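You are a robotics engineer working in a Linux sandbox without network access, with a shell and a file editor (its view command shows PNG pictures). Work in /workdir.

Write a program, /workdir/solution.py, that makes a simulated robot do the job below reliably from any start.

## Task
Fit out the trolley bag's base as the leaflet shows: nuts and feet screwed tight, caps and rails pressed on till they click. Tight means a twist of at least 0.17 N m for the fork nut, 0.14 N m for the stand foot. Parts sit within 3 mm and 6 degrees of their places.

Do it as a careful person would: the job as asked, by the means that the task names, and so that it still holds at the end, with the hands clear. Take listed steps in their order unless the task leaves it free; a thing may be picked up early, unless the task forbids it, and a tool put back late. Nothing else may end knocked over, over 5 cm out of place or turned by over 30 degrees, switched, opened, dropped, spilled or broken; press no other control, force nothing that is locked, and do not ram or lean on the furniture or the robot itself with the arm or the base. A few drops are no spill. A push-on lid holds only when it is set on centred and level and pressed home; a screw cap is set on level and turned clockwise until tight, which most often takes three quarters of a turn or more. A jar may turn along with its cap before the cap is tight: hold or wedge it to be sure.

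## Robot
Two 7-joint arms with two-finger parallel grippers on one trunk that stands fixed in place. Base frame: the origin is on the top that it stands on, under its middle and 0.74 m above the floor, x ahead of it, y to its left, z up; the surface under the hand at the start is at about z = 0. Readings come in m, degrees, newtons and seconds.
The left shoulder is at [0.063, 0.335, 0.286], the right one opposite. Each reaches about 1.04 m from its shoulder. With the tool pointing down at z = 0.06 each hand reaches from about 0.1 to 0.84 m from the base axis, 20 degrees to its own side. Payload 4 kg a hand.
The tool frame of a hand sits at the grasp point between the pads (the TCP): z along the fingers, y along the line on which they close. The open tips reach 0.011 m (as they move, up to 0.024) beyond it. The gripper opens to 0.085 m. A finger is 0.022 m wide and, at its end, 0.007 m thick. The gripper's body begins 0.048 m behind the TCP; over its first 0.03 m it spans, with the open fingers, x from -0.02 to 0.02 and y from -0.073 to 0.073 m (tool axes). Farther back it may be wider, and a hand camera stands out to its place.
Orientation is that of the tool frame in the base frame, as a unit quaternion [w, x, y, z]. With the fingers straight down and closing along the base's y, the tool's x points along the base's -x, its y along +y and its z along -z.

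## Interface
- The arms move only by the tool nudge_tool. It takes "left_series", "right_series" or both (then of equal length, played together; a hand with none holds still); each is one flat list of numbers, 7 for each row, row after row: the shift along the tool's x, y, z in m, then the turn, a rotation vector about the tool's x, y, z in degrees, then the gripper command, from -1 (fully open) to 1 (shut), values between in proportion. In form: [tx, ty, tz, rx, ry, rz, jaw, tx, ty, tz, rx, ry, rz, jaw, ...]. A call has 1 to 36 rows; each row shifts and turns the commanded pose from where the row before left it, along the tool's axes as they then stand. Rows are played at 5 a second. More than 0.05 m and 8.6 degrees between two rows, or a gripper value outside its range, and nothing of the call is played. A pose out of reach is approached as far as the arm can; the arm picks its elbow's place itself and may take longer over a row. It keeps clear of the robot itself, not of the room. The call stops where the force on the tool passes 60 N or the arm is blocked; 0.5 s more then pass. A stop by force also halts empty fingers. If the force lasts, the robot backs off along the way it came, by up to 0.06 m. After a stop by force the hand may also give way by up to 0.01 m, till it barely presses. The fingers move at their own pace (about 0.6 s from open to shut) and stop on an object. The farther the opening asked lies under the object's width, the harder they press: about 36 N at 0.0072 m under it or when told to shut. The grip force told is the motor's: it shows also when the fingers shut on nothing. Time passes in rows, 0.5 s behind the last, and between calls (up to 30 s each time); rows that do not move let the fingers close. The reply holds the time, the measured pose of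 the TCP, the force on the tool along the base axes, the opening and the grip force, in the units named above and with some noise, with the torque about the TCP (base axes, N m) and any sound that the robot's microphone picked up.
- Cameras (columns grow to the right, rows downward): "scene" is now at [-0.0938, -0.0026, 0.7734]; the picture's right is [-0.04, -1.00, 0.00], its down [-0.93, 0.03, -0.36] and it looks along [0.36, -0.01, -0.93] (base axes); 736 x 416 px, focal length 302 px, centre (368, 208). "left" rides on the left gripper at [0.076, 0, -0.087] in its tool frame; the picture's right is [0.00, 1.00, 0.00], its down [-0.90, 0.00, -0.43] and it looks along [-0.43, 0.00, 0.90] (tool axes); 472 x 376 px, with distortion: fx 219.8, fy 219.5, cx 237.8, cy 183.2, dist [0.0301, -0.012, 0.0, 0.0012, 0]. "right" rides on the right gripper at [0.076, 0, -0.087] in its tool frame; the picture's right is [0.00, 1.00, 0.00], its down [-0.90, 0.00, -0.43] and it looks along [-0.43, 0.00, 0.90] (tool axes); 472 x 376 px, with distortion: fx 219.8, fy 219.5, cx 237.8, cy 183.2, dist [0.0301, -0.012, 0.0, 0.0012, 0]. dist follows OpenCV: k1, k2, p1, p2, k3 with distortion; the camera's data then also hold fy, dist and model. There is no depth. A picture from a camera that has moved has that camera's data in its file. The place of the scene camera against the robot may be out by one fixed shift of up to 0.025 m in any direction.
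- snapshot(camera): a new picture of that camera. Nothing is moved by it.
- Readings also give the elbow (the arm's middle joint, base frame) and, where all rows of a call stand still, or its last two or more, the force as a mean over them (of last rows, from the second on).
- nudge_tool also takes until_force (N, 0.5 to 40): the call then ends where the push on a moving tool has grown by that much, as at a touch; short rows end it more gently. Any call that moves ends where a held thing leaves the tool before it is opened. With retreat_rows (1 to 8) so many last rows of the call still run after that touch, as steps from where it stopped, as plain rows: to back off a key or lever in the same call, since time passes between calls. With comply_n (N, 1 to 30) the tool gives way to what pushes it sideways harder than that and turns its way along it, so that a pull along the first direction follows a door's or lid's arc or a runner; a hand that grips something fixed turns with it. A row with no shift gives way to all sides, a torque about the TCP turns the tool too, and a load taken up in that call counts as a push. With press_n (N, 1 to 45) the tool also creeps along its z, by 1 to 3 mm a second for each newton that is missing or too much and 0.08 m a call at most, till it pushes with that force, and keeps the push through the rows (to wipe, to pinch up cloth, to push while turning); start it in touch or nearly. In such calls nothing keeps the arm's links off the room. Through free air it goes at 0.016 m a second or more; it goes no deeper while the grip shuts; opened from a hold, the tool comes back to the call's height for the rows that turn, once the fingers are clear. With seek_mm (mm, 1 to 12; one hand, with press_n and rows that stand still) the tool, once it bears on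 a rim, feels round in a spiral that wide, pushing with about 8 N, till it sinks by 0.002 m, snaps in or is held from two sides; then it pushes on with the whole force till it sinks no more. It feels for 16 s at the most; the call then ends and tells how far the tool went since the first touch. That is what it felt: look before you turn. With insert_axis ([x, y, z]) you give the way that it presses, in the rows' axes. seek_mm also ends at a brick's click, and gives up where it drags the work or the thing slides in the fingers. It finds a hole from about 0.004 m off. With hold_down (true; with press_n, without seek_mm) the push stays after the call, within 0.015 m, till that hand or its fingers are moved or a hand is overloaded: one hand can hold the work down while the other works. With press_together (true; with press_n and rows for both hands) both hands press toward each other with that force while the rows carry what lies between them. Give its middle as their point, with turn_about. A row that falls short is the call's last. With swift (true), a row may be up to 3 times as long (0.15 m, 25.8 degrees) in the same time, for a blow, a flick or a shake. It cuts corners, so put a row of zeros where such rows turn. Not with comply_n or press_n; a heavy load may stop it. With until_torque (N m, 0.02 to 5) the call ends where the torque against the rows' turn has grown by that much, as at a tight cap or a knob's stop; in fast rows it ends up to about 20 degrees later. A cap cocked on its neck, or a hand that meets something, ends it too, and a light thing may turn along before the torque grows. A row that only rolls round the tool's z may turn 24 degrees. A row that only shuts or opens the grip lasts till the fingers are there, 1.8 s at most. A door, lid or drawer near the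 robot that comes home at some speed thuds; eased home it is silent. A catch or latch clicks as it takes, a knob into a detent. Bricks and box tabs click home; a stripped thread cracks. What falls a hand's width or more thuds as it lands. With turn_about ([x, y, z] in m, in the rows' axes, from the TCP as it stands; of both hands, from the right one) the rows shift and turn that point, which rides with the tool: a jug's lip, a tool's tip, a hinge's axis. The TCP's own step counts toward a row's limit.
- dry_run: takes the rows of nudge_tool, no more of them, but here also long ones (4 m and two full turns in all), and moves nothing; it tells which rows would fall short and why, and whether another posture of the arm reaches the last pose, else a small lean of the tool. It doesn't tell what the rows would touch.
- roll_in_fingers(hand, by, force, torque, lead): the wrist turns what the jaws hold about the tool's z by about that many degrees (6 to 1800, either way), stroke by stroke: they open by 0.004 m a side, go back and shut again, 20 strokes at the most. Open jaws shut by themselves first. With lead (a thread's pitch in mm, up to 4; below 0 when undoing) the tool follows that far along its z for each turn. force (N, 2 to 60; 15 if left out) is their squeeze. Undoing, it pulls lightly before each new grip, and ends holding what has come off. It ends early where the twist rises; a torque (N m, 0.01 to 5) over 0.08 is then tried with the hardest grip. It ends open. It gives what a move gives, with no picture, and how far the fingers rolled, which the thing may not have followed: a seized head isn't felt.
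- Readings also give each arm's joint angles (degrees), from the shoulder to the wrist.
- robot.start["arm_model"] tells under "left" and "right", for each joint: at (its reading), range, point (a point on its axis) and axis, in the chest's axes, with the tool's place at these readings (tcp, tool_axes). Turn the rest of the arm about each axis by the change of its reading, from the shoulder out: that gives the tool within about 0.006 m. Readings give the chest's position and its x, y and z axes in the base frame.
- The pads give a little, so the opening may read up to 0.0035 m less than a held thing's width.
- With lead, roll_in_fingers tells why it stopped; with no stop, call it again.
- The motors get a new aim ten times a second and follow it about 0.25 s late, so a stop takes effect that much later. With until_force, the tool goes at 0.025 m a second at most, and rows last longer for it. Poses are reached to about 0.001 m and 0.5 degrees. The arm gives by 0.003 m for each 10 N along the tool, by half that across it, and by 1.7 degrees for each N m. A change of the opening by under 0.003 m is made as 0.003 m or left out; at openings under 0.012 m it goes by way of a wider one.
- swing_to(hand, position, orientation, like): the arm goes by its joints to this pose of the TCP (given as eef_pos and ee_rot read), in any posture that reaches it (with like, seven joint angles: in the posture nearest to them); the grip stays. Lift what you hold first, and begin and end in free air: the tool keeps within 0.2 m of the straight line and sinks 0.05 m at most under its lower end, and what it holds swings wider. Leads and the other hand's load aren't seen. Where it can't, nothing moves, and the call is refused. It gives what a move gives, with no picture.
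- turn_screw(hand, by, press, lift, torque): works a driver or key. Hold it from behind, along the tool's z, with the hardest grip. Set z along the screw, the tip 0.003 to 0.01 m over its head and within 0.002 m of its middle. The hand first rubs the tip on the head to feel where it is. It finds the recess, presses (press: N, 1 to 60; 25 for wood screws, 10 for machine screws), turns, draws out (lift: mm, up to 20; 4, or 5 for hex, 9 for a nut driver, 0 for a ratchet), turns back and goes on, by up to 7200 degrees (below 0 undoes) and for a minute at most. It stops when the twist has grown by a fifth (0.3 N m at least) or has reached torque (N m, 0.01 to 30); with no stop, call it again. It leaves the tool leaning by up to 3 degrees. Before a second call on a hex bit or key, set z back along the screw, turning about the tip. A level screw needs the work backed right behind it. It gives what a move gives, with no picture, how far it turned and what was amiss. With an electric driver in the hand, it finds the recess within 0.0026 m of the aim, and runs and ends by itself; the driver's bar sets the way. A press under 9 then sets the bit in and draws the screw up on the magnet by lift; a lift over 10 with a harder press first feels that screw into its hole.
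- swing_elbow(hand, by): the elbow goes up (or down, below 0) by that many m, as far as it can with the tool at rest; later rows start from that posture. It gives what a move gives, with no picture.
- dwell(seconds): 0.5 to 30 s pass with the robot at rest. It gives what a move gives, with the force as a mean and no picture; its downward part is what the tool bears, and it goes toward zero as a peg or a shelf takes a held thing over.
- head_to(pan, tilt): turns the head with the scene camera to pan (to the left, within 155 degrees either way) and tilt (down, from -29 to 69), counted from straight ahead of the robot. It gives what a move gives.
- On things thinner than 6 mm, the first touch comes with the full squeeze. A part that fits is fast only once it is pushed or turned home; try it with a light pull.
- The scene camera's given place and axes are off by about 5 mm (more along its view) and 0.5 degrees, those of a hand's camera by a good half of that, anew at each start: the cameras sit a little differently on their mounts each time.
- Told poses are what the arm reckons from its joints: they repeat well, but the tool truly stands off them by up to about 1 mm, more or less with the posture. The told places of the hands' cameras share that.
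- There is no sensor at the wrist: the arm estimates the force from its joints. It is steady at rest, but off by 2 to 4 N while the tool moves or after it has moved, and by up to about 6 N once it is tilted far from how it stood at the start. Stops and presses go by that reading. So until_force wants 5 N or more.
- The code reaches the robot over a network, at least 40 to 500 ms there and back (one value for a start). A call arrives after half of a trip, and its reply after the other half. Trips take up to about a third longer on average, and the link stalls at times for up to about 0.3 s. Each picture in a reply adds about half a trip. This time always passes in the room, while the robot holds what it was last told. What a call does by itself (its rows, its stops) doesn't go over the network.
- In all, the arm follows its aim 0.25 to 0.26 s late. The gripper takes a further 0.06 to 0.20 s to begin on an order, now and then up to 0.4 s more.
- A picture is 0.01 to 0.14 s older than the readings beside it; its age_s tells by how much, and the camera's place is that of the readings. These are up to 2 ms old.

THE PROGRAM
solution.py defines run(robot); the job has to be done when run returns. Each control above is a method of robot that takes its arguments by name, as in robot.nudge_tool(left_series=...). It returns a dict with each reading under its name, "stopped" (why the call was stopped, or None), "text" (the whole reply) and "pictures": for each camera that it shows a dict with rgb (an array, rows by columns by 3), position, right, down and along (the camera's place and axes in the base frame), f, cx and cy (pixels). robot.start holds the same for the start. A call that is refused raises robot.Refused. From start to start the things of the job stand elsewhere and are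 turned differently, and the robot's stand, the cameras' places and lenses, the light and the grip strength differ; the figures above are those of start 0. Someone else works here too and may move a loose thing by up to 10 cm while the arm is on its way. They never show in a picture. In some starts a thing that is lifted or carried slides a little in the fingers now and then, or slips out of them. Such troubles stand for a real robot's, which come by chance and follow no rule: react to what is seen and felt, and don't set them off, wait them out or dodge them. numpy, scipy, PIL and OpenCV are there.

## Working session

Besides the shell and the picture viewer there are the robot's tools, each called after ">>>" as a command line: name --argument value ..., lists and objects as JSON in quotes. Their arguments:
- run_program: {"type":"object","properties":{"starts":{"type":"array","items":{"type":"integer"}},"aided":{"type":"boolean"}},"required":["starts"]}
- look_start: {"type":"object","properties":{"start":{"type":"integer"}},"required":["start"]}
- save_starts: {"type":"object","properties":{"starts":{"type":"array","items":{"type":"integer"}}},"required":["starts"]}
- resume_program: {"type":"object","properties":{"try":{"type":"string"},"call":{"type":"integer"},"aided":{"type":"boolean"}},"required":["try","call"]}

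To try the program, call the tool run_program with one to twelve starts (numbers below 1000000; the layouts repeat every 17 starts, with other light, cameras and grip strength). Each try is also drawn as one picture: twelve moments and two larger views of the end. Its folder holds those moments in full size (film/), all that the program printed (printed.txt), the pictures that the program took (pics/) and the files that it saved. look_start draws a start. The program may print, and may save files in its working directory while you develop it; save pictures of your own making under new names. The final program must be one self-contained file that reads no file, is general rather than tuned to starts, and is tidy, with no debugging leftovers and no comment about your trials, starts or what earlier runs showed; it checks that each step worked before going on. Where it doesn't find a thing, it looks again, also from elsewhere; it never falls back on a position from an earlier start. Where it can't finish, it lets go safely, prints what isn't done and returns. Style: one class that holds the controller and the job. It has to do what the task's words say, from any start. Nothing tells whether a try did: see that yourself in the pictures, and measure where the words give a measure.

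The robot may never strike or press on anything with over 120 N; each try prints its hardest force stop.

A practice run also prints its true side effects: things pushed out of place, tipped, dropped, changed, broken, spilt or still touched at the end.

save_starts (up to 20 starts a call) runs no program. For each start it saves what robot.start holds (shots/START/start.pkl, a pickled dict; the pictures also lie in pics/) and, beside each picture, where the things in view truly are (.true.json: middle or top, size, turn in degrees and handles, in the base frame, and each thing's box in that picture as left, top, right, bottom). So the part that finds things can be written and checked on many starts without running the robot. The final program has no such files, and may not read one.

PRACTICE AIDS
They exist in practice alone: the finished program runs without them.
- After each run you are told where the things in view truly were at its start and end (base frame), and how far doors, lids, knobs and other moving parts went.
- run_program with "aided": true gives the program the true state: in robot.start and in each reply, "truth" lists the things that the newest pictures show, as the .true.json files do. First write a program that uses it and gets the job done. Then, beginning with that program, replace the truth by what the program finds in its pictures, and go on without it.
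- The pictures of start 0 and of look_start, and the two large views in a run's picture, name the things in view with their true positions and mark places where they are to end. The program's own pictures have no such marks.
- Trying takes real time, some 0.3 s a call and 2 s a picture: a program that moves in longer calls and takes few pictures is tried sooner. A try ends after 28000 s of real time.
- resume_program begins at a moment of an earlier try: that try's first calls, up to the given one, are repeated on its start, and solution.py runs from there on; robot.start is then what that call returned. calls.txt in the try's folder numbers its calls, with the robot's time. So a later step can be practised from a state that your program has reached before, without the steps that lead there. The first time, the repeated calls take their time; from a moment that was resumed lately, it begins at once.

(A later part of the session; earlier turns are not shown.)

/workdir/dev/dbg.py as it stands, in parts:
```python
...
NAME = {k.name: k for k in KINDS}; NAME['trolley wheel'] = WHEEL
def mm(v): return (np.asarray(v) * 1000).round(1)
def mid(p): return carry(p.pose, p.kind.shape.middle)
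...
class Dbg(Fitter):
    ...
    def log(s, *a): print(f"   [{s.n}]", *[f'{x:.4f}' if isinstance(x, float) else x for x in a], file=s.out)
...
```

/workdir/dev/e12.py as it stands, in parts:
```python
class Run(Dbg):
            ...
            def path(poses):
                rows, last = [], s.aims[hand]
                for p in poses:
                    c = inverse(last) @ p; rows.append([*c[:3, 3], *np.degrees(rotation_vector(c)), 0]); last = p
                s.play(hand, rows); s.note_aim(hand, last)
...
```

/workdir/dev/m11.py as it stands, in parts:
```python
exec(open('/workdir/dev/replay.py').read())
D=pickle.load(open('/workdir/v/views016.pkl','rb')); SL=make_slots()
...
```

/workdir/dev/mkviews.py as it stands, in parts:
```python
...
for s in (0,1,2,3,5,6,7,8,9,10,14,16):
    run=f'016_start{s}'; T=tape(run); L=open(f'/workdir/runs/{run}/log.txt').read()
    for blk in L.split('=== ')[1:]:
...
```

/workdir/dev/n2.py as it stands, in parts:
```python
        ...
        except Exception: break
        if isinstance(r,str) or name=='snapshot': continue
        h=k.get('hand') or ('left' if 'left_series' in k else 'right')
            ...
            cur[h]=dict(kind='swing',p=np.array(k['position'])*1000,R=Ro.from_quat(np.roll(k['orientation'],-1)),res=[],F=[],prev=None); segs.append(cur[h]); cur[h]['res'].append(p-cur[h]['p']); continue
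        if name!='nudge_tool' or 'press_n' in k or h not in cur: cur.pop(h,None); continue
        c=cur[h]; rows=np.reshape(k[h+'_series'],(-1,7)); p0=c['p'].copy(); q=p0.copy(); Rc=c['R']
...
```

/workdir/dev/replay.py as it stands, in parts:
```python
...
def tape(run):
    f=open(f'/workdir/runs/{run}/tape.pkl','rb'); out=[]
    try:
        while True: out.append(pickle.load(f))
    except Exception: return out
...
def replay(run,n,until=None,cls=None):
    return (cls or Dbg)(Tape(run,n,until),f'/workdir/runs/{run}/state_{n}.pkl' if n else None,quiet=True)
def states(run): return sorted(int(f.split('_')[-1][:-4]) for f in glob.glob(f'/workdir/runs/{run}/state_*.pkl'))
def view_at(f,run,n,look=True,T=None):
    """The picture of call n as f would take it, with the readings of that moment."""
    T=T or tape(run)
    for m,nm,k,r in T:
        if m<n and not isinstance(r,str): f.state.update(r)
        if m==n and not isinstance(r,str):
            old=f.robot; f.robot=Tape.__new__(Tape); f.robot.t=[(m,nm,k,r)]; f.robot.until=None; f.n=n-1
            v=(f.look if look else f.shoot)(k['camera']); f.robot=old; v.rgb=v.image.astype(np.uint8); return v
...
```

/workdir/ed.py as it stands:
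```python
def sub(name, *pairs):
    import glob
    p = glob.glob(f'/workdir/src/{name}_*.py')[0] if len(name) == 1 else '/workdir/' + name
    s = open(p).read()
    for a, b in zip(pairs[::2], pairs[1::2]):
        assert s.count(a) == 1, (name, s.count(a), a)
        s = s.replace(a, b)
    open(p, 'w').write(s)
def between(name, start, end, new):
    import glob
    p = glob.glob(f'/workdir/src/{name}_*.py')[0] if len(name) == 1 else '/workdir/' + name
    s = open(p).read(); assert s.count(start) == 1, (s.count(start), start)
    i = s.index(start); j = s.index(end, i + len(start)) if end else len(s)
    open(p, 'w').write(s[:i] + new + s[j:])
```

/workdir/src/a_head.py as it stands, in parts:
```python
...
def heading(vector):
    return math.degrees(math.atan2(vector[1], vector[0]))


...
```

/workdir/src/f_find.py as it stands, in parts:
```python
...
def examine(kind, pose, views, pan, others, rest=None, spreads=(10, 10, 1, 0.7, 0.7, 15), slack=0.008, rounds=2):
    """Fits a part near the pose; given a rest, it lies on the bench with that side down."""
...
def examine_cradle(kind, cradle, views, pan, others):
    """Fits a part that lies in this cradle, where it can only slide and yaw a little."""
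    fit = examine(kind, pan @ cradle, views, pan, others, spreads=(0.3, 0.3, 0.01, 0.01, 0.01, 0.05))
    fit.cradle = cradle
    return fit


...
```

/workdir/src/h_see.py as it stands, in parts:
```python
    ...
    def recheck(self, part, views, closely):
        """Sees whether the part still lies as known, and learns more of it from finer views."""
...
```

```bash
cd /workdir && cat src/e_kit.py src/i_plan.py
```

```text
# ---------------------------------------------------------------- the kit, in mm

def make_kind(name, colours, pieces, rings, rests, pinches, twins=(), round_=False, count=2, crease=50):
    """A kind of part. Rests are the directions in it that may point down; the first is that of its place.

    A pinch is a cost, a closing direction, the point between the pads, the width there, and how far the tips may pass
    that point, best first. Twins are turns that leave the part as it was; a round part also keeps under any spin.
    """
    shape = make_shape(pieces, rings, crease=crease)
    grasps = []
    for cost, closing, point, width, depths in pinches:
        leans = [0] if round_ and closing[2] else np.arange(0, 360, 7.5)
        for (lesser, depth), lean in itertools.product(enumerate(depths), leans):
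            along = turn(closing, lean)[:3, :3] @ (-X if closing[2] else -Z)
            for side in (1,) if round_ else (1, -1):
                axes = np.c_[np.cross(side * closing, along), side * closing, along]
                pose = pose_of(np.array(point) * MM + along * (depth * MM - tip_reach(width * MM)), axes)
                grasps.append(Bag(pose=pose, width=width * MM, cost=cost + 0.6 * lesser))
    spins = [turn(Z, angle) for angle in (range(0, 360, 15) if round_ else (0,))]
    return Bag(name=name, shape=shape, skin=skin(pieces, 4), rests=unit(rests), grasps=grasps, round=round_, count=count,
               colours=colours, twins=np.array([twin @ spin for twin in (np.eye(4), *twins) for spin in spins]))


def on_both_sides(*pieces, axis=1):
    return [piece * np.where(np.arange(3) == axis, side, 1) for piece in pieces for side in (1, -1)]


FORK = make_kind(
    "wheel fork", "grey",
    [box(-47, 47, -19, 19, 0, 5), *on_both_sides(box(6, 40, 11.6, 19, 5, 47)),
     box(6, 9, -11.6, 11.6, 5, 9.3), box(37, 40, -11.6, 11.6, 5, 9.3)],
    [ring((-33, 0, 5), Z, 3.6), ring((23, 0, 5), Z, 4.6), ring((-33, 0, 0), -Z, 3.6), ring((23, 0, 0), -Z, 4.6),
     *(ring((23, side * y, 35.6), side * facing * Y, 4.5) for y, facing in ((19, 1), (11.6, -1)) for side in (1, -1))],
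    [-Z, Y, -Y, Z, (0.99, 0, 0.15), (-0.62, 0, 0.78)],
    [(0, Y, (23, 0, 30), 38, (10, 2)), (1, X, (23, 15.3, 32), 34, (8, 2)), (1, X, (23, -15.3, 32), 34, (8, 2))])
NUT = make_kind(
    "fork nut", "shiny", [lathe([(12.5, -4), (12.5, 8)]), lathe([(7.5, -8), (7.5, -4)])],
    [ring((0, 0, side * 8), side * Z, 2.8) for side in (1, -1)],
    [-Z, X, Z, (0.75, 0, -0.66)], [(0, Y, (0, 0, 2), 25, (6, 3, 0)), (3, Y, (0, 0, -4), 25, (3,)), (3, Y, (0, 0, 8), 25, (3,)), (5, Z, (0, 0, 0), 16, (4, 0))], round_=True)
WHEEL = make_kind(
    "wheel", "dark", [lathe([(23, -10.5), (27, -7.2), (28, 0), (27, 7.2), (23, 10.5)], sides=40)],
    [ring((0, 0, side * 10.5), side * Z, radius) for side in (1, -1) for radius in (4.2, 19.2)],
    [X, -Z], [(0, Z, (0, 0, 0), 21, (-15,)), (1, Y, (0, 0, 0), 56, (4,))], twins=[turn(X, 180)], round_=True)
PIN = make_kind(
    "axle pin", "shiny", [lathe([(7, -14), (7.8, -13), (7.8, 0)]), lathe([(3.95, 0), (3.95, 47.3), (2.4, 48.8)], sides=20)], [],
    [X, (0.996, 0, 0.09), -Z], [(0, Y, (0, 0, -13.5), 16, (5, 3)), (5, Z, (0, 0, 17.4), 63, (3,))], round_=True)
AXLE_CAP = make_kind(
    "axle cap", "yellow", [lathe([(9, 0), (8.8, 15.8)])], [ring((0, 0, 0), -Z, 4.2), band(10.5, 8.9)],
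    [X, -Z, Z], [(0, Y, (0, 0, 14), 18, (2.7,)), (1, Y, (0, 0, 8), 18, (4, 0)), (5, Z, (0, 0, 8), 16, (4, 0))], round_=True)
FOOT = make_kind(
    "stand foot", "grey", [lathe([(17, 0), (14, 62)])], [ring((0, 0, 0), -Z, 3), band(56, 14.3)],
    [-Z, (1, 0, 0.048), Z], [(0, Y, (0, 0, 40), 31, (12, 5)), (1, Y, (0, 0, 24), 32, (6,)), (5, Z, (0, 0, 31), 62, (6, 0))], round_=True)
RAIL = make_kind(
    "skid rail", "dark", [np.vstack([box(-46, 46, -9, 9, 0, 8.4), box(-35.8, 35.8, -8.6, 8.6, 17, 17)])],
    [ring((side * 35, 0, 0), -Z, 3.2) for side in (1, -1)],
    [-Z, Y, Z], [(0, Y, (0, 0, 8.5), 18, (5, 2)), (1, Y, (15, 0, 8.5), 18, (4,)), (2, Z, (0, 0, 8.5), 17, (-3,))],
    twins=[turn(Z, 180)], crease=30)
HANDLE = make_kind(
    "grab handle", "dark",
    [box(-60, 60, -11, 11, 0, 5), rounded_box(33, 9.6, 2, [(1, 23.5), (0, 24.5), (0, 32), (1.6, 33.7)]),
     *on_both_sides(box(25, 33, -8.3, 8.3, 5, 23.5), axis=0)],
    [ring((side * 48, 0, z), facing * Z, 3.6) for side in (1, -1) for z, facing in ((5, 1), (0, -1))],
    [-Z, (0, 1, 0.04), Z], [(0, Y, (0, 0, 28), 19.6, (10, 5)), (1, X, (0, 0, 24), 66, (6, 2))], twins=[turn(Z, 180)], count=1)
HANDLE_CAP = make_kind(
    "handle cap", "shiny", [lathe([(8.4, 0), (8.3, 13.9)])], [ring((0, 0, 0), -Z, 3), band(9.7, 8.4)],
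    [-Z, X, Z], [(0, Y, (0, 0, 7), 17, (4.5, 2.5)), (1, Y, (0, 0, 9), 17, (1.5, 0)), (3, Y, (0, 0, 1), 17, (3,)), (3, Y, (0, 0, 13), 17, (3,)), (5, Z, (0, 0, 7), 14, (4, 0))], round_=True)
KINDS = (FORK, NUT, WHEEL, PIN, AXLE_CAP, FOOT, RAIL, HANDLE, HANDLE_CAP)

# The pan's frame lies in the middle of its top, with x towards the leaflet; the bench is given in that frame.
PAN_TOP, BOARD_TOP = 37 * MM, 8.8 * MM
PAN = make_shape([rounded_box(95, 140, 16, [(0, -28), (0, -3), (0.9, -0.9), (3, 0)])], spacing=5)
STUDS = make_shape([lathe([(3, 0), (3, height - 0.8), (2.2, height)], x, side * y, 16) for side in (1, -1)
                    for x, y, height in ((-66, 108, 11), (-66, 48, 14), (-2, 42, 7.3), (68, 42, 7.3), (6, 108, 21))])
FITTED_PAN = make_shape(PAN.pieces + STUDS.pieces, spacing=3)
BOARD = make_shape([box(-116, 212, -380, 380, -37, -28.2)], spacing=10)
TABLE = make_shape([box(-900, 900, -1500, 1500, -300, -37)], spacing=1000)
HOLDERS = make_shape(on_both_sides(box(-106, -55, 100, 151, -28, -8), box(55, 106, 100, 151, -28, -8),
                                   box(-34, -12, 303, 317, -28, -18), box(24, 37, 269, 301, -28, -13),
                                   box(145, 151, 152, 178, -28, -22), box(179, 185, 152, 178, -28, -22),
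                                   box(58, 66, 104, 112, 0, 5)), spacing=10)
LETTERING = make_shape([box(-35, -25, -28, 28, 0, 0.1), box(-112, -99, 273, 368, -28.2, -28.1)], spacing=100)
BACKDROP = make_shape([np.vstack([box(238, 500, -285, 285, -37, -37), box(385, 500, -285, 285, 245, 245)]),
                       box(410, 500, -1200, 1200, -37, 1000), box(208, 500, -1200, -408, -37, 75),
                       box(-130, 130, -1200, -640, -37, 30), box(100, 500, 700, 1200, -37, 150)], spacing=100)
CRADLES = [(kind, shift(x * MM, side * y * MM, z * MM) @ turn(X, side * 90)) for side in (1, -1)
           for kind, x, y, z in ((WHEEL, 165, 165, 0), (PIN, 30.5, 305, -10.2), (AXLE_CAP, -23, 318, -11))]
WORK_AREA = box(-340, 400, -620, 620, 0, 0)
SPARE_PLACES = np.array([(33, 0, 0), (-20, 0, 0), (62, 0, 0), (150, 0, 0), *(
    (x, side * y, 0) for side in (1, -1) for x, y in ((185, 70), (-98, 215), (20, 215), (130, 250), (165, 362), (90, 362), (-60, 362)))]) * MM
GAUGE_PLACES = np.array([(33, y, 0) for y in (-35, 0, 35)] + [(-25, y, 0) for y in (-15, 15)]) * MM


def make_slots():
    """The places of the parts in the leaflet's order.

    Each has the way in, how far out along it the part is still free, and how near it must come to have caught on.
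    """
    slots = []
    for kind, (x, y, z), free, caught, host in (
            (FORK, (39, 108, 0), 24, 2.8, None), (NUT, (6, 108, 14), 18, 11, FORK), (WHEEL, (62, 108, 35), 43, 4, FORK),
            (PIN, (62, 127, 35), 53, 4, WHEEL), (AXLE_CAP, (62, 88.5, 35), 15, 4, PIN), (FOOT, (-66, 108, 0), 14, 7.5, None),
            (RAIL, (33, 42, 0), 10, 5.5, None), (HANDLE, (-66, 0, 0), 17, 3, None), (HANDLE_CAP, (-66, 48, 6), 11, 10, HANDLE)):
        for side in (1, -1)[:kind.count]:
            spin = turn(X, side * 90) if kind in (WHEEL, PIN, AXLE_CAP) else turn(Z, 90 * (kind is HANDLE))
            hosts = [slot for slot in slots if slot.kind is host and (slot.side == side or host.count == 1)]
            slots.append(Bag(kind=kind, side=side, pose=shift(x * MM, side * y * MM, z * MM) @ spin, free=free * MM,
                             way={PIN: -side * Y, AXLE_CAP: side * Y}.get(kind, -Z), caught=caught * MM,
                             hosts=hosts + (hosts[0].hosts if hosts else []), filled=False, done=False, tries=0, misses=0))
    return slots


@functools.lru_cache(4)
def assembly(slots, pan=True):
    """The parts in these slots as one shape, with or without the pan."""
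    return make_shape(FITTED_PAN.pieces * pan + [carry(slot.pose, piece) for slot in slots for piece in slot.kind.shape.pieces],
                      spacing=3 if pan else 1.5)


    # ------------------------------------------------------------ planning grasps

    def jaw_room(self, tool, width, obstacles, own):
        """How wide the fingers may stand on their way to the pose, as (cost, opening), or None."""
        if not self.hand_has_room(tool, width, obstacles, 0.5 * MM):
            return None
        for cost, margin, gap in ((0, 16, 5), (0.7, 12, 3.5), (1.5, 8, 2.2), (3, 6, 1.2)):
            opening = min(OPEN, width + margin * MM)
            if all(self.hand_has_room(moved(tool, Z * lift * MM), opening, obstacles + own, (lift + 0.4) * MM, APPROACH)
                   for lift in (gap, 0)):
                return cost, opening
        return None

    def access(self, hand, options, width, obstacles, own=(), start=None, further=lambda tool: [], load=None):
        """The easiest of the options, (cost, tool pose), at which the hand can come in and grip that width.

        The arm must also get to the `further` poses from there, and a load must have room around it.
        """
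        options = [(cost + 2 * sum(alike(tool, failed) for failed in self.failures), tool) for cost, tool in options]
        ranked = [(cost + reach[0], cost, tool) for cost, tool in options for reach in self.ranked_postures(hand, tool, start)[:1]]
        best = None
        for least, cost, tool in sorted(ranked, key=lambda entry: entry[0]):
            if best and least >= best.cost:
                break
            if load is not None and not self.has_room(carry(moved(tool, Z * 0.012), load), obstacles, 0.011):
                continue
            jaws = self.jaw_room(tool, width, obstacles, list(own))
            reach = jaws and self.posture(hand, tool, jaws[1], start)
            if not reach:
                continue
            back = tool @ shift(z=-APPROACH)
            onward = [moved(tool, Z * 0.1), back, moved(back, Z * max(0, TRAVEL_HEIGHT + 0.03 - back[2, 3])), *further(tool)]
            reaches = list(itertools.takewhile(bool, (self.posture(hand, pose, jaws[1], reach.joints, 95) for pose in onward)))
            if len(reaches) == len(onward):
                cost += jaws[0] + reach.cost + max(other.cramped for other in (reach, *reaches))
                cost += 4 * (not self.in_sight(hand, reach.joints, tool[:3, 3]))
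                if not best or cost < best.cost:
                    best = Bag(cost=cost, hand=hand, tool=tool, opening=jaws[1], joints=reach.joints)
        return best

    def pick_poses(self, part, grasp, near):
        """(cost, tool pose) for taking the part with this grasp; given an earlier pick, only those near it."""
        tools = part.pose @ part.kind.twins @ grasp.pose
        return [(grasp.cost + lean / 12, tool) for lean, tool in zip(lean_of(tools), tools)
                if lean <= MAX_LEAN and (near is None or alike(tool, near.tool))]

    def picking(self, part, hand, grasp, options):
        """The easiest of the options for taking the part."""
        return self.access(hand, options, grasp.width, self.obstacles(part), [(part.kind.shape, part.pose)], self.joints(hand))

    def placing(self, slot, hand, grasp, start=None, lean_limit=1):
        """The easiest way to bring a part so grasped into the slot."""
        def further(tool):
            rolls = (-65, -30, 30, 65) if slot.kind in TIGHT else ()
            return [self.before(slot, tool)] + [tool @ turn(Z, roll) for roll in rolls]

        tools = self.pan @ slot.pose @ slot.kind.twins @ grasp.pose
        inward = (slot.kind is AXLE_CAP) * (tools[:, :3, 0] @ self.way(slot) < 0)
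        options = [(lean / 5 + 6 * hidden, tool) for lean, hidden, tool in zip(lean_of(tools), inward, tools)
                   if lean <= lean_limit + 30 * (slot.kind is WHEEL)]
        return options and self.access(hand, options, grasp.width, self.obstacles(slot), start=start, further=further)

    def way(self, slot):
        return self.pan[:3, :3] @ slot.way

    def before(self, slot, tool):
        return moved(tool, -slot.free * self.way(slot))

    def stands(self, kind, grasp, rest):
        """(cost, tool pose) for setting the part down on that rest at the origin, upright or tipped within reason."""
        along = grasp.pose[:3, 2]
        rest = max(kind.twins[:, :3, :3] @ rest, key=lambda down: down @ along)
        full = angle_between(rest, along)
        for lean in sorted({min(full, limit) for limit in (37, 45, 52, MAX_LEAN)}):
            tipped = full - lean
            if tipped and tipped > righting_angle(kind, rest):
                continue
            pose = aligning(turn(np.cross(rest, along), tipped)[:3, :3] @ rest if tipped else rest, -Z)
            pose[:3, 3] = -carry(pose, kind.shape.middle)
            part_low = carry(pose, kind.shape.corners)[:, 2].min()
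            hand_low = min(carry(pose @ grasp.pose, hand_model(round(grasp.width / MM) + wider).fingers)[:, 2].min() for wider in (0, 6))
            drop = max(0, part_low - hand_low + 0.7 * MM)
            if drop < 4 * MM:
                yield lean / 12 + tipped / 6 + drop / MM, moved(pose @ grasp.pose, Z * (drop - part_low))

    def staging(self, kind, hand, grasp, rest, but=None, start=None):
        """The easiest way to set a part so grasped down on that rest, where both hands can get at it."""
        options = []
        for (cost, stand), place in itertools.product(self.stands(kind, grasp, rest), carry(self.pan, SPARE_PLACES)):
            one_sided = sum(not 0.23 < np.linalg.norm((place - arm.shoulder)[:2]) < 0.68 for arm in self.arms.values())
            place = pose_of((*place[:2], ground_under(self.pan, [place])[0]), self.pan[:3, :3])
            options += [(cost + 6 * one_sided, place @ turn(Z, yaw) @ stand) for yaw in range(0, 360, 30)]
        return options and self.access(hand, options, grasp.width, self.obstacles(but), start=start,
                                       load=carry(inverse(grasp.pose), kind.skin))

    def plan_direct(self, slot, part, hand, near):
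        plans = []
        for grasp in part.kind.grasps:
            if (all(grasp.cost + 3 < plan.cost for plan in plans) and (options := self.pick_poses(part, grasp, near))
                    and (place := self.placing(slot, hand, grasp)) and (pick := self.picking(part, hand, grasp, options))):
                plans.append(Bag(cost=pick.cost + place.cost, part=part, grasp=grasp, pick=pick, rest=None))
        return plans

    def plan_staged(self, part, hand, rest, near):
        ranked = []
        for grasp in part.kind.grasps:
            options = self.pick_poses(part, grasp, near)
            if options and (costs := [cost for cost, _ in self.stands(part.kind, grasp, rest)]):
                ranked.append((min(costs) + min(cost for cost, _ in options), grasp, options))
        plans = []
        for least, grasp, options in sorted(ranked, key=lambda entry: entry[0]):
            if (sum(plan.cost < least + 8 for plan in plans) < 2 and len(plans) < 6
                    and (pick := self.picking(part, hand, grasp, options))
                    and (stage := self.staging(part.kind, hand, grasp, rest, part))):
                plans.append(Bag(cost=pick.cost + stage.cost, part=part, grasp=grasp, pick=pick, rest=rest))
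        return plans

    def plan(self, slot, earlier=None):
        """How to take a part for the slot: straight there if possible, else to set it down more handily first.

        An earlier plan is only touched up: the hand keeps near where it was to go.
        """
        def cheapest(plans):
            return min(plans, default=None, key=lambda plan: (
                plan.cost + 2 * (other_hand(plan.pick.hand) not in self.parked) + 8 * (plan.part.share < 0.5)))

        def staged(rest):
            return cheapest(plan for part, hand in pairs for plan in self.plan_staged(part, hand, rest, near))

        kind, near = slot.kind, earlier and earlier.pick
        pairs = list(itertools.product([part for part in self.parts if part.kind is kind], [near.hand] if near else HANDS))
        best = cheapest(plan for part, hand in pairs for plan in self.plan_direct(slot, part, hand, near))
        if earlier:
            return best or (None if earlier.rest is None else staged(earlier.rest))
        if best and best.pick.cost > 9 and (easier := staged(kind.rests[0])) and easier.pick.cost + 5 < best.pick.cost:
            return easier
        return best or next(filter(None, map(staged, kind.rests)), None)
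```

```bash
cd /workdir && python3 - <<'E'
from ed import *
sub('f','''    """Fits a part that lies in this cradle, where it can only slide and yaw a little."""
    fit = examine(kind, pan @ cradle, views, pan, others, spreads=(0.3, 0.3, 0.01, 0.01, 0.01, 0.05))''','''    """Fits a part that lies in this cradle, which gives it its height and its heading."""
    fit = examine(kind, pan @ cradle, views, pan, others, spreads=(SP, SP, 0.01, 0.01, 0.01, 0.05), slack=SL)''')
E
cat > dev/m15.py <<'E'
exec(open('/workdir/dev/replay.py').read())
import re as _re
res={}
for run in sys.argv[1:]:
    T=tape(run); log=open(f'/workdir/runs/{run}/log.txt').read()
    for m in _re.finditer(r'=== \[(\d+)\] .* (wheel|axle pin|axle cap) [LR] try 1\n.*plan \w+ .*?\[ *(-?\d+) +(-?\d+) +(-?\d+)\]',log):
        n=int(m[1]); kind=NAME[m[2]]; at=np.array([int(x) for x in m.groups()[2:]])/1000
        nxt=min([s for s in states(run) if s>n]+[1e9]); snaps=[e[0] for e in T if n<e[0]<=nxt and e[1]=='snapshot'][:2]
        line=f'{run} {m[2]:9s}'
        for SP,SL in ((0.3,.008),(1,.005),(3,.005)):
            f=replay(run,n); f.log=lambda *a:None; vs=[]
            f.parts=[p for p in f.parts if np.linalg.norm(mid(p)-at)<.1]
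            for k,sn in enumerate(snaps):
                vs.append(view_at(f,run,sn,T=T))
                for p in list(f.parts):
                    if np.linalg.norm(mid(p)-at)<.02: f.recheck(p,vs,k>0)
            c=[p for p in f.parts if np.linalg.norm(mid(p)-at)<.02]
            tr=[t for t in f.truth if NAME.get(t['name']) is kind and np.linalg.norm(t['centre']-at)<.02]
            line+=f' | {mm(tr[0]["centre"]-mid(c[0]))} e{c[0].share:.2f}{"" if c[0].cradle is not None else " LOOSE"}' if c and tr else ' | none'
        print(line,flush=True)
E
export OMP_NUM_THREADS=1 OPENBLAS_NUM_THREADS=1
(python3 dev/m15.py 019_start{0,1,2,3,5} > v/o1.txt 2>&1 &) ; python3 dev/m15.py 019_start{6,7,9,10,14} > v/o2.txt 2>&1; sleep 8; cat v/o1.txt v/o2.txt
```

```text
106 t0 snapshot {'camera': 'right'}
108 t0 snapshot {'camera': 'right'}
106 t0 snapshot {'camera': 'right'}
108 t0 snapshot {'camera': 'right'}
106 t0 snapshot {'camera': 'right'}
108 t0 snapshot {'camera': 'right'}
019_start0 wheel     | [0.5 0.4 0. ] e0.79 | [0.5 0.4 0. ] e0.79 | [0.5 0.4 0. ] e0.79
125 t0 snapshot {'camera': 'right'}
128 t0 snapshot {'camera': 'right'}
125 t0 snapshot {'camera': 'right'}
128 t0 snapshot {'camera': 'right'}
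125 t0 snapshot {'camera': 'right'}
128 t0 snapshot {'camera': 'right'}
019_start0 axle pin  | [-0.3  1.6  0.2] e0.63 | [-0.3  1.7  0.2] e0.64 | [-0.3  1.7  0.2] e0.64
150 t0 snapshot {'camera': 'right'}
153 t0 snapshot {'camera': 'right'}
150 t0 snapshot {'camera': 'right'}
153 t0 snapshot {'camera': 'right'}
150 t0 snapshot {'camera': 'right'}
153 t0 snapshot {'camera': 'right'}
019_start0 axle cap  | [0.4 0.  0. ] e0.75 | [ 0.4 -0.2  0. ] e0.76 | [ 0.4 -0.2  0. ] e0.75
73 t0 snapshot {'camera': 'right'}
75 t0 snapshot {'camera': 'right'}
73 t0 snapshot {'camera': 'right'}
75 t0 snapshot {'camera': 'right'}
73 t0 snapshot {'camera': 'right'}
75 t0 snapshot {'camera': 'right'}
019_start1 wheel     | [-0.2 -0.1  0. ] e0.85 | [-0.2 -0.1  0. ] e0.85 | [-0.2 -0.1  0. ] e0.85
92 t0 snapshot {'camera': 'right'}
95 t0 snapshot {'camera': 'right'}
92 t0 snapshot {'camera': 'right'}
95 t0 snapshot {'camera': 'right'}
92 t0 snapshot {'camera': 'right'}
95 t0 snapshot {'camera': 'right'}
019_start1 axle pin  | [0.2 0.3 0.2] e0.67 | [0.1 0.4 0.2] e0.68 | [0.1 0.4 0.2] e0.68
222 t0 snapshot {'camera': 'right'}
225 t0 snapshot {'camera': 'right'}
222 t0 snapshot {'camera': 'right'}
225 t0 snapshot {'camera': 'right'}
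222 t0 snapshot {'camera': 'right'}
225 t0 snapshot {'camera': 'right'}
019_start1 axle cap  | [-0.3  0.3  0. ] e0.76 | [-0.2  0.5  0. ] e0.76 | [-0.2  0.5  0. ] e0.76
91 t0 snapshot {'camera': 'right'}
93 t0 snapshot {'camera': 'right'}
91 t0 snapshot {'camera': 'right'}
93 t0 snapshot {'camera': 'right'}
91 t0 snapshot {'camera': 'right'}
93 t0 snapshot {'camera': 'right'}
019_start2 wheel     | [-0.9 -0.9  0. ] e0.84 | [-1.  -0.9  0. ] e0.85 | [-1.  -0.9  0. ] e0.85
110 t0 snapshot {'camera': 'right'}
113 t0 snapshot {'camera': 'right'}
110 t0 snapshot {'camera': 'right'}
113 t0 snapshot {'camera': 'right'}
110 t0 snapshot {'camera': 'right'}
113 t0 snapshot {'camera': 'right'}
019_start2 axle pin  | [-0.5 -0.3  0.2] e0.70 | [-0.5 -0.2  0.2] e0.70 | [-0.5 -0.2  0.2] e0.70
147 t0 snapshot {'camera': 'right'}
150 t0 snapshot {'camera': 'right'}
147 t0 snapshot {'camera': 'right'}
150 t0 snapshot {'camera': 'right'}
147 t0 snapshot {'camera': 'right'}
150 t0 snapshot {'camera': 'right'}
019_start2 axle cap  | [-1.1  0.2  0. ] e0.77 | [-1.1  0.4  0. ] e0.77 | [-1.1  0.4  0. ] e0.77
74 t0 snapshot {'camera': 'left'}
76 t0 snapshot {'camera': 'left'}
74 t0 snapshot {'camera': 'left'}
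76 t0 snapshot {'camera': 'left'}
74 t0 snapshot {'camera': 'left'}
76 t0 snapshot {'camera': 'left'}
019_start3 wheel     | [-0.6  0.   0. ] e0.78 | [-0.6  0.1  0. ] e0.78 | [-0.6  0.1  0. ] e0.78
93 t0 snapshot {'camera': 'left'}
93 t0 snapshot {'camera': 'left'}
93 t0 snapshot {'camera': 'left'}
019_start3 axle pin  | [ 1.3  3.  12. ] e0.64 LOOSE | [-0.4 -0.4  0.2] e0.47 | [-0.4 -0.4  0.2] e0.47
121 t0 snapshot {'camera': 'left'}
124 t0 snapshot {'camera': 'left'}
121 t0 snapshot {'camera': 'left'}
124 t0 snapshot {'camera': 'left'}
121 t0 snapshot {'camera': 'left'}
124 t0 snapshot {'camera': 'left'}
019_start3 axle cap  | [ 0.3 -1.   0. ] e0.74 | [ 0.3 -1.1  0. ] e0.73 | [ 0.3 -1.1 -0. ] e0.73
92 t0 snapshot {'camera': 'left'}
94 t0 snapshot {'camera': 'left'}
92 t0 snapshot {'camera': 'left'}
94 t0 snapshot {'camera': 'left'}
92 t0 snapshot {'camera': 'left'}
94 t0 snapshot {'camera': 'left'}
019_start5 wheel     | [-1.9 -0.1  0. ] e0.83 | [-1.9 -0.1  0. ] e0.83 | [-1.9 -0.1  0. ] e0.83
111 t0 snapshot {'camera': 'left'}
114 t0 snapshot {'camera': 'left'}
111 t0 snapshot {'camera': 'left'}
114 t0 snapshot {'camera': 'left'}
111 t0 snapshot {'camera': 'left'}
114 t0 snapshot {'camera': 'left'}
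019_start5 axle pin  | [-1.3 -0.   0.2] e0.70 | [-1.3 -0.2  0.2] e0.70 | [-1.3 -0.2  0.2] e0.70
136 t0 snapshot {'camera': 'left'}
139 t0 snapshot {'camera': 'left'}
136 t0 snapshot {'camera': 'left'}
139 t0 snapshot {'camera': 'left'}
136 t0 snapshot {'camera': 'left'}
139 t0 snapshot {'camera': 'left'}
019_start5 axle cap  | [-0.8  2.   0. ] e0.79 | [-0.7  2.   0. ] e0.80 | [-0.7  2.   0. ] e0.79
91 t0 snapshot {'camera': 'right'}
93 t0 snapshot {'camera': 'right'}
91 t0 snapshot {'camera': 'right'}
93 t0 snapshot {'camera': 'right'}
91 t0 snapshot {'camera': 'right'}
93 t0 snapshot {'camera': 'right'}
019_start6 wheel     | [0.6 0.2 0. ] e0.80 | [0.6 0.2 0. ] e0.79 | [0.6 0.2 0. ] e0.79
110 t0 snapshot {'camera': 'right'}
113 t0 snapshot {'camera': 'right'}
110 t0 snapshot {'camera': 'right'}
113 t0 snapshot {'camera': 'right'}
110 t0 snapshot {'camera': 'right'}
113 t0 snapshot {'camera': 'right'}
019_start6 axle pin  | [ 0.9 -0.6  0.2] e0.64 | [ 0.9 -0.7  0.2] e0.64 | [ 0.9 -0.7  0.2] e0.64
135 t0 snapshot {'camera': 'right'}
138 t0 snapshot {'camera': 'right'}
135 t0 snapshot {'camera': 'right'}
138 t0 snapshot {'camera': 'right'}
135 t0 snapshot {'camera': 'right'}
138 t0 snapshot {'camera': 'right'}
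019_start6 axle cap  | [ 0.9 -0.5  0. ] e0.72 | [ 0.9 -0.5  0. ] e0.74 | [ 0.9 -0.5  0. ] e0.73
91 t0 snapshot {'camera': 'right'}
93 t0 snapshot {'camera': 'right'}
91 t0 snapshot {'camera': 'right'}
93 t0 snapshot {'camera': 'right'}
91 t0 snapshot {'camera': 'right'}
93 t0 snapshot {'camera': 'right'}
019_start7 wheel     | [ 0.2  0.2 -0. ] e0.83 | [0.2 0.1 0. ] e0.83 | [0.2 0.1 0. ] e0.83
110 t0 snapshot {'camera': 'right'}
113 t0 snapshot {'camera': 'right'}
110 t0 snapshot {'camera': 'right'}
113 t0 snapshot {'camera': 'right'}
110 t0 snapshot {'camera': 'right'}
113 t0 snapshot {'camera': 'right'}
019_start7 axle pin  | [0.3 1.1 0.2] e0.62 | [0.2 1.1 0.2] e0.61 | [0.2 1.1 0.2] e0.61
135 t0 snapshot {'camera': 'right'}
135 t0 snapshot {'camera': 'right'}
135 t0 snapshot {'camera': 'right'}
019_start7 axle cap  | [2.3 2.8 8.1] e0.72 LOOSE | [0.3 0.3 0. ] e0.83 | [0.3 0.3 0. ] e0.84
107 t0 snapshot {'camera': 'left'}
109 t0 snapshot {'camera': 'left'}
107 t0 snapshot {'camera': 'left'}
109 t0 snapshot {'camera': 'left'}
107 t0 snapshot {'camera': 'left'}
109 t0 snapshot {'camera': 'left'}
019_start9 wheel     | [-0.  -0.4  0. ] e0.82 | [-0.1 -0.3  0. ] e0.82 | [-0.1 -0.3  0. ] e0.82
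126 t0 snapshot {'camera': 'left'}
129 t0 snapshot {'camera': 'left'}
126 t0 snapshot {'camera': 'left'}
129 t0 snapshot {'camera': 'left'}
126 t0 snapshot {'camera': 'left'}
129 t0 snapshot {'camera': 'left'}
019_start9 axle pin  | [ 0.3 -0.2  0.2] e0.60 | [ 0.4 -0.   0.2] e0.60 | [ 0.4 -0.   0.2] e0.59
151 t0 snapshot {'camera': 'left'}
151 t0 snapshot {'camera': 'left'}
151 t0 snapshot {'camera': 'left'}
019_start9 axle cap  | [ 1.9 -2.3  8.2] e0.73 LOOSE | [-0.4  0.6 -0. ] e0.75 | [-0.4  0.6 -0. ] e0.76
74 t0 snapshot {'camera': 'left'}
76 t0 snapshot {'camera': 'left'}
74 t0 snapshot {'camera': 'left'}
76 t0 snapshot {'camera': 'left'}
74 t0 snapshot {'camera': 'left'}
76 t0 snapshot {'camera': 'left'}
019_start10 wheel     | [0.1 0.5 0. ] e0.85 | [0.1 0.5 0. ] e0.85 | [0.1 0.5 0. ] e0.85
93 t0 snapshot {'camera': 'left'}
96 t0 snapshot {'camera': 'left'}
93 t0 snapshot {'camera': 'left'}
96 t0 snapshot {'camera': 'left'}
93 t0 snapshot {'camera': 'left'}
96 t0 snapshot {'camera': 'left'}
019_start10 axle pin  | [0.9 0.5 0.2] e0.65 | [0.9 0.6 0.2] e0.65 | [0.9 0.6 0.2] e0.65
118 t0 snapshot {'camera': 'left'}
121 t0 snapshot {'camera': 'left'}
118 t0 snapshot {'camera': 'left'}
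121 t0 snapshot {'camera': 'left'}
118 t0 snapshot {'camera': 'left'}
121 t0 snapshot {'camera': 'left'}
019_start10 axle cap  | [-0.   0.8  0. ] e0.82 | [-0.   0.9  0. ] e0.83 | [-0.   0.9  0. ] e0.83
73 t0 snapshot {'camera': 'left'}
75 t0 snapshot {'camera': 'left'}
73 t0 snapshot {'camera': 'left'}
75 t0 snapshot {'camera': 'left'}
73 t0 snapshot {'camera': 'left'}
75 t0 snapshot {'camera': 'left'}
019_start14 wheel     | [-0.3 -1.2  0. ] e0.79 | [-0.3 -1.1  0. ] e0.80 | [-0.3 -1.1  0. ] e0.80
92 t0 snapshot {'camera': 'left'}
95 t0 snapshot {'camera': 'left'}
92 t0 snapshot {'camera': 'left'}
95 t0 snapshot {'camera': 'left'}
92 t0 snapshot {'camera': 'left'}
95 t0 snapshot {'camera': 'left'}
019_start14 axle pin  | [-0.8 -0.1  0.2] e0.63 | [-0.8  0.2  0.2] e0.65 | [-0.8  0.2  0.2] e0.65
117 t0 snapshot {'camera': 'left'}
117 t0 snapshot {'camera': 'left'}
117 t0 snapshot {'camera': 'left'}
019_start14 axle cap  | [ 0.6 -2.   8.1] e0.78 LOOSE | [-1.4  0.8  0. ] e0.76 | [-1.4  0.8  0. ] e0.76
```

```bash
cd /workdir && python3 - <<'E'
from ed import *
sub('f','spreads=(SP, SP, 0.01, 0.01, 0.01, 0.05), slack=SL)','spreads=(3, 3, 0.01, 0.01, 0.01, 0.05), slack=0.005)')
E
grep -v 'pan \|standoff' runs/019_start14/log.txt | sed 's/ nudge_tool//' | awk '/=== \[144\]/{p=1} p' | cut -c1-260 | sed -n '8,34p'; grep REFUSED runs/019_start14/log.txt | cut -c10-200 | sed 's/^[0-9]*\] //' | sort | uniq -c | sort -rn | head -5; tail -12 runs/019_start14/log.txt | cut -c1-200
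```

```text
149 t454  l[ 213.6 -148.9  154.1] l15 y5 w50.4 F[ 1 -1 -3]
150 t456  l[ 213.  -149.6   91.2] l15 y5 w50.4 F[ 0 -1 -1]
151 t0 snapshot {'camera': 'left'}
   [151]   - axle cap[ 230 -141   18]z0.00 s514 e0.61 ginf
   [151]   + axle cap[ 230 -141   17]z-0.01 s1390 e0.76 g0.8 true-est [-1.  -1.5  0.6] yaw0.0 tilt90
   [151] again left axle cap[ 230 -141   17]z-0.01 s1390 e0.76 g0.8 cost14.1 lean15 w18 open30 rest None
152 t458  l[ 210.5 -133.    91.2] l15 y0 w30.4 F[ 0 -1  0]
153 t461 {'until_force': 6} l[ 224.4 -134.5   38.3] l15 y0 w30.4 F[ 0 -1 -1]
154 t462  l[ 224.4 -134.5   38.5] l15 y0 w18.0 F[ 0 -1 -1]
155 t463  l[ 224.9 -133.6  155. ] l15 y0 w18.0 F[ 1 -1 -1] H[-1.  -0.5  0. ]t90
   [155] take True
   [155] REFUSED swing_to it found no way there; nothing moved
   [155] REFUSED swing_to it found no way there; nothing moved
156 t464  l[ 224.2 -134.   204.7] l15 y0 w18.0 F[ 0 -1 -2] H[-1.6 -0.7 -0.3]t90
   [156] REFUSED swing_to it found no way there; nothing moved
157 t466  l[ 224.3 -133.9  274.7] l15 y0 w18.0 F[ 1 -1 -1] H[-0.7 -0.8 -0.4]t90
158 t475 swing_to  l[419.9 299.9 300.4] l0 y-90 w18.0 F[ 2 -1 -2] dq168 off2 H[-0.9 -0.1 -0.3]t89
   [158] REFUSED swing_to it found no way there; nothing moved
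159 t476 swing_to  l[419.9 299.9 300.3] l0 y-90 w18.0 F[ 2 -1 -2] dq0 off2 H[-0.9 -0.1 -0.4]t89
   [159] REFUSED swing_to it found no way there; nothing moved
160 t478 swing_to  l[419.9 299.9 300.3] l0 y-90 w18.0 F[ 2 -1 -2] dq0 off2 H[-0.9 -0.1 -0.4]t89
   [160] REFUSED swing_to it found no way there; nothing moved
161 t479 swing_to  l[419.9 299.9 300.3] l0 y-90 w18.0 F[ 2 -1 -2] dq0 off2 H[-0.9 -0.1 -0.4]t89
   [161] REFUSED swing_to it found no way there; nothing moved
   [161] REFUSED swing_to it found no way there; nothing moved
162 t482 swing_to  l[420.1 300.2 300.3] l0 y-90 w18.0 F[ 0 -1 -2] dq55 off4 H[-1.   0.1 -0.4]t89
   [162] REFUSED swing_to it found no way there; nothing moved
     67 REFUSED swing_to it found no way there; nothing moved
Not done: the axle pin on the left; it is not fast in its place.
Not done: the axle cap on the left; it is not fast in its place.
Not done: the axle cap on the right; the left hand finds no clear way.
Not done: the stand foot on the left; it is not fast in its place.
Not done: the stand foot on the right; it is not fast in its place.
Not done: the skid rail on the left; it is not fast in its place.
Not done: the skid rail on the right; it is not fast in its place.
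Not done: the grab handle; it is not fast in its place.
Not done: the handle cap on the left; it is not fast in its place.
Not done: the handle cap on the right; it is not fast in its place.
   [223] END cpu 65.6428
t611 cpu66
```

```bash
cd /workdir && cat src/d_arm.py; cat > dev/n3.py <<'E'
exec(open('/workdir/dev/replay.py').read())
import collections
for run in sorted(os.path.basename(p) for p in glob.glob('/workdir/runs/01[5-9]_start*')):
    if not os.path.exists(f'/workdir/runs/{run}/tape.pkl'): continue
    st={}; seen=set()
    for n,name,k,r in tape(run):
        if isinstance(r,str):
            key=(k.get('hand'),tuple(np.round(k.get('like',[0]),-1)))
            if key not in seen:
                h=k.get('hand'); print(run,n,h,mm(st.get(h+'_eef_pos')),mm(k.get('position')),np.round(st.get(h+'_joint angles')),np.round(k['like']),r[:60])
            seen.add(key)
        else: st.update(r)
E
python3 dev/n3.py
```

```text
# ---------------------------------------------------------------- the arms

def other_hand(hand):
    return HANDS[hand == "left"]


def make_arm(model, chest):
    """The arm's joint axes with all joints at zero, in the base frame."""
    undo, axes, points = pose_of(chest), [], []
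    for at, point, axis in zip(model["at"], np.array(model["point"]), np.array(model["axis"])):
        axes.append(undo[:3, :3] @ unit(axis))
        points.append(carry(undo, point))
        undo = undo @ pose_of(point) @ turn(axis, -at) @ pose_of(-point)
    axes, points = np.array(axes), np.array(points)
    tool = undo @ pose_of(model["tcp"], np.array(model["tool_axes"]).T)
    return Bag(axes=axes, points=points, tool=tool, signs=np.sign(axes.sum(1)), limits=np.array(model["range"]),
               shoulder=np.r_[points[0, :2], points[1, 2]], upper=points[3, 2] - points[1, 2],
               fore=points[5, 2] - points[3, 2], wrist=tool[2, 3] - points[5, 2])


def forward(arm, joints):
    """The tool's pose, and the shoulder, elbow and wrist, at these joint angles."""
    pose, places = np.eye(4), []
    for angle, point, axis in zip(np.radians(joints), arm.points, arm.axes):
        places.append(pose[:3, :3] @ point + pose[:3, 3])
        spin = rotation(axis * angle)
        pose = pose @ pose_of(point - spin @ point, spin)
    return pose @ arm.tool, np.array(places)[1::2]


def postures(arm, tool, swivels):
    """Joint angles and elbow places that reach the pose, with the elbow swung from straight up by each angle."""
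    line = tool[:3, 3] - arm.wrist * tool[:3, 2] - arm.shoulder
    span = np.linalg.norm(line)
    if not 0.2 < span < arm.upper + arm.fore - 0.01:
        return np.zeros((0, 7)), np.zeros((0, 3))
    along = (span ** 2 + arm.upper ** 2 - arm.fore ** 2) / (2 * span)
    side = unit(np.cross(line, Z) + 1e-9)
    swivels = np.radians(swivels)[:, None]
    upper = line / span * along + math.sqrt(arm.upper ** 2 - along ** 2) * (
        np.cos(swivels) * np.cross(side, line / span) + np.sin(swivels) * side)
    found = []
    for lean in (1, -1):
        q1 = np.arctan2(lean * upper[:, 1], lean * upper[:, 0])
        q2 = lean * np.arccos(upper[:, 2] / arm.upper)
        frame = Rotation.from_euler("ZY", np.c_[q1, q2])
        fore = frame.inv().apply(line - upper)
        q3, q4 = np.arctan2(fore[:, 1], fore[:, 0]), np.arccos(fore[:, 2] / arm.fore)
        rest = (frame * Rotation.from_euler("ZY", np.c_[q3, q4])).inv().as_matrix() @ tool[:3, :3] @ arm.tool[:3, :3].T
        for bend in (1, -1):
            found.append(np.c_[q1, q2, q3, q4, np.arctan2(bend * rest[:, 1, 2], bend * rest[:, 0, 2]),
                               bend * np.arccos(rest[:, 2, 2].clip(-1, 1)),
                               np.arctan2(bend * rest[:, 2, 1], -bend * rest[:, 2, 0])])
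    return np.degrees(np.vstack(found)) * arm.signs, np.tile(arm.shoulder + upper, (4, 1))


def tip_reach(width):
    """How far the finger tips reach beyond the TCP at this opening."""
    return (math.sqrt(57.5 ** 2 - (width / MM / 2 - 5.7) ** 2) - 33) * MM


@functools.lru_cache(None)
def hand_model(millimetres):
    """The hand at this opening in the tool frame: the pieces that its camera sees, and points all over it."""
    def both_sides(half, outline):
        return [np.array([(x, side * y, z) for x in (-half, half) for y, z in outline]) * MM for side in (1, -1)]

    gap, tip = millimetres / 2, tip_reach(millimetres * MM) / MM
    knuckle = 60 + 15 * millimetres / 85
    fingers = (both_sides(11, [(gap, tip), (gap + 7.3, tip), (gap, tip - 38), (gap + 7.3, tip - 38)])
               + both_sides(8, [(gap + 7, tip - 4), (gap + 14, tip - 12), (gap + 16, tip - 45), (gap + 2, tip - 45)]))
    links = (both_sides(14, [(gap + 10, tip - 42), (gap + 31, tip - 45), (knuckle, -67), (knuckle - 8, -92), (30, -80)])
             + both_sides(19.5, [(gap, tip - 43), (gap + 15, tip - 43), (22, -66), (5, -62)]))
    palm = [box(-16, 16, -20, 20, -80, -48), lathe([(38, -170), (38, -72), (25, -60)], sides=12)]
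    fittings = [box(30, 97, -15, 15, -118, -84), box(-55, -28, -22, 22, -118, -84), box(0, 80, -44, 44, -168, -140)]
    return Bag(shape=make_shape(fingers + links + palm, spacing=100), fingers=skin(fingers, 4),
               body=skin(links + palm + fittings, 12))


016_start3 431 left [ 87.1 479.3 203.3] [323.    4.  228.2] [ -80.   34.   77.  135.  -31.   92. -163.] [ 34.  45.  -0.  71. -24. 103. -31.] it found no way there; nothing moved
016_start3 518 left [ 424.  -133.3  161.3] [ 401.9 -121.4  161. ] [  56.   47.    3.   63.    5.   73. -116.] [ 69.  32.  -0. 115. -88. -31. -40.] it found no way there; nothing moved
016_start3 518 left [ 424.  -133.3  161.3] [ 401.9 -121.4  161. ] [  56.   47.    3.   63.    5.   73. -116.] [ 50.  34. -27. 115. -84. -45. -38.] it found no way there; nothing moved
016_start3 519 left [ 424.4 -133.   211.4] [ 401.9 -121.4  211. ] [  56.   44.    1.   58.    6.   80. -116.] [  69.   26.   -0.  112. -102.  -32.  -23.] it found no way there; nothing moved
016_start3 519 left [ 424.4 -133.   211.4] [ 401.9 -121.4  211. ] [  56.   44.    1.   58.    6.   80. -116.] [ 47.  29. -30. 112. -94. -46. -26.] it found no way there; nothing moved
016_start7 556 right [ 270.  -580.   329.8] [158.2 273.8 146.2] [-41.   2.  10. 100.  -0.  78. -69.] [  81.   49.    0.   61.   -0.   70. -111.] it found no way there; nothing moved
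016_start7 556 right [ 270.  -580.   329.8] [158.2 273.8 146.2] [-41.   2.  10. 100.  -0.  78. -69.] [  72.   50.  -19.   61.   15.   71. -120.] it found no way there; nothing moved
016_start7 556 right [ 270.  -580.   329.8] [158.2 273.8 146.2] [-41.   2.  10. 100.  -0.  78. -69.] [  65.   53.  -37.   61.   30.   74. -128.] it found no way there; nothing moved
016_start7 556 right [ 270.  -580.   329.8] [158.2 273.8 196.2] [-41.   2.  10. 100.  -0.  78. -69.] [  73.   48.  -19.   56.   14.   78. -119.] it found no way there; nothing moved
016_start7 556 right [ 270.  -580.   329.8] [158.2 273.8 196.2] [-41.   2.  10. 100.  -0.  78. -69.] [  66.   50.  -38.   56.   28.   81. -127.] it found no way there; nothing moved
016_start9 451 right [ 270.1 -580.1  329.5] [137.3 192.6 170.3] [-41.   2.  10. 100.  -1.  78. -69.] [81. 36.  0. 81. -0. 62. 36.] it found no way there; nothing moved
016_start9 451 right [ 270.1 -580.1  329.5] [137.3 192.6 170.3] [-41.   2.  10. 100.  -1.  78. -69.] [ 68.  38. -23.  81.  15.  64.  23.] it found no way there; nothing moved
016_start9 451 right [ 270.1 -580.1  329.5] [137.3 192.6 170.3] [-41.   2.  10. 100.  -1.  78. -69.] [ 95.  38.  23.  81. -16.  64.  48.] it found no way there; nothing moved
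016_start9 451 right [ 270.1 -580.1  329.5] [137.3 192.6 170.3] [-41.   2.  10. 100.  -1.  78. -69.] [ 57.  43. -44.  81.  30.  68.  12.] it found no way there; nothing moved
016_start9 451 right [ 270.1 -580.1  329.5] [137.3 192.6 196.3] [-41.   2.  10. 100.  -1.  78. -69.] [81. 35.  0. 79. -0. 66. 36.] it found no way there; nothing moved
016_start9 451 right [ 270.1 -580.1  329.5] [137.3 192.6 196.3] [-41.   2.  10. 100.  -1.  78. -69.] [ 68.  36. -24.  79.  15.  68.  24.] it found no way there; nothing moved
016_start9 451 right [ 270.1 -580.1  329.5] [137.3 192.6 196.3] [-41.   2.  10. 100.  -1.  78. -69.] [ 95.  36.  24.  79. -15.  68.  47.] it found no way there; nothing moved
018_start0 50 right [290.8 262.3 200. ] [-115.9 -492.9  200. ] [68. 51. -3. 47.  3. 82. 50.] [-33. -33.  73. 129.  35.  66. 146.] it found no way there; nothing moved
019_start14 155 left [ 224.9 -133.6  155. ] [302.3 162.  155.5] [ 50.  40. -47.  95.  49.  64. 154.] [ 77.  17.  51. 126. 162. -45.  76.] it found no way there; nothing moved
019_start14 155 left [ 224.9 -133.6  155. ] [302.3 162.  155.5] [ 50.  40. -47.  95.  49.  64. 154.] [ 90.  26.  74. 126. 147. -51.  94.] it found no way there; nothing moved
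019_start14 156 left [ 224.2 -134.   204.7] [302.3 162.  205.5] [ 49.  37. -50.  91.  46.  70. 159.] [100.  23.  85. 121. 153. -60.  89.] it found no way there; nothing moved
019_start14 161 left [419.9 299.9 300.3] [420. 300. 300.] [ 6.  8.  2. 99. -0. 73. -4.] [-129.  -13. -123.   99.  -12.   74.    9.] it found no way there; nothing moved
019_start14 165 left [419.9 299.7 300. ] [420. 300. 300.] [ 4.  8. -1. 99.  0. 73. 85.] [-129.  -13. -123.   99.  -12.   74.   99.] it found no way there; nothing moved
019_start14 169 left [419.8 300.1 299.8] [420. 300. 300.] [  4.   8.  -1.  99.   0.  73. -95.] [-129.  -13. -123.   99.  -12.   74.  -81.] it found no way there; nothing moved
019_start14 195 left [350.2  49.7 299.4] [350.  50. 300.] [  45.   14.    2.   92.   -0.   74. -133.] [-104.  -17. -137.   92.  -12.   76. -121.] it found no way there; nothing moved
019_start14 195 left [350.2  49.7 299.4] [350.  50. 300.] [  45.   14.    2.   92.   -0.   74. -133.] [ -90.  -25. -112.   92.  -23.   79. -110.] it found no way there; nothing moved
019_start14 195 left [350.2  49.7 299.4] [350.  50. 300.] [  45.   14.    2.   92.   -0.   74. -133.] [-85. -34. -96.  92. -34.  85. -99.] it found no way there; nothing moved
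```

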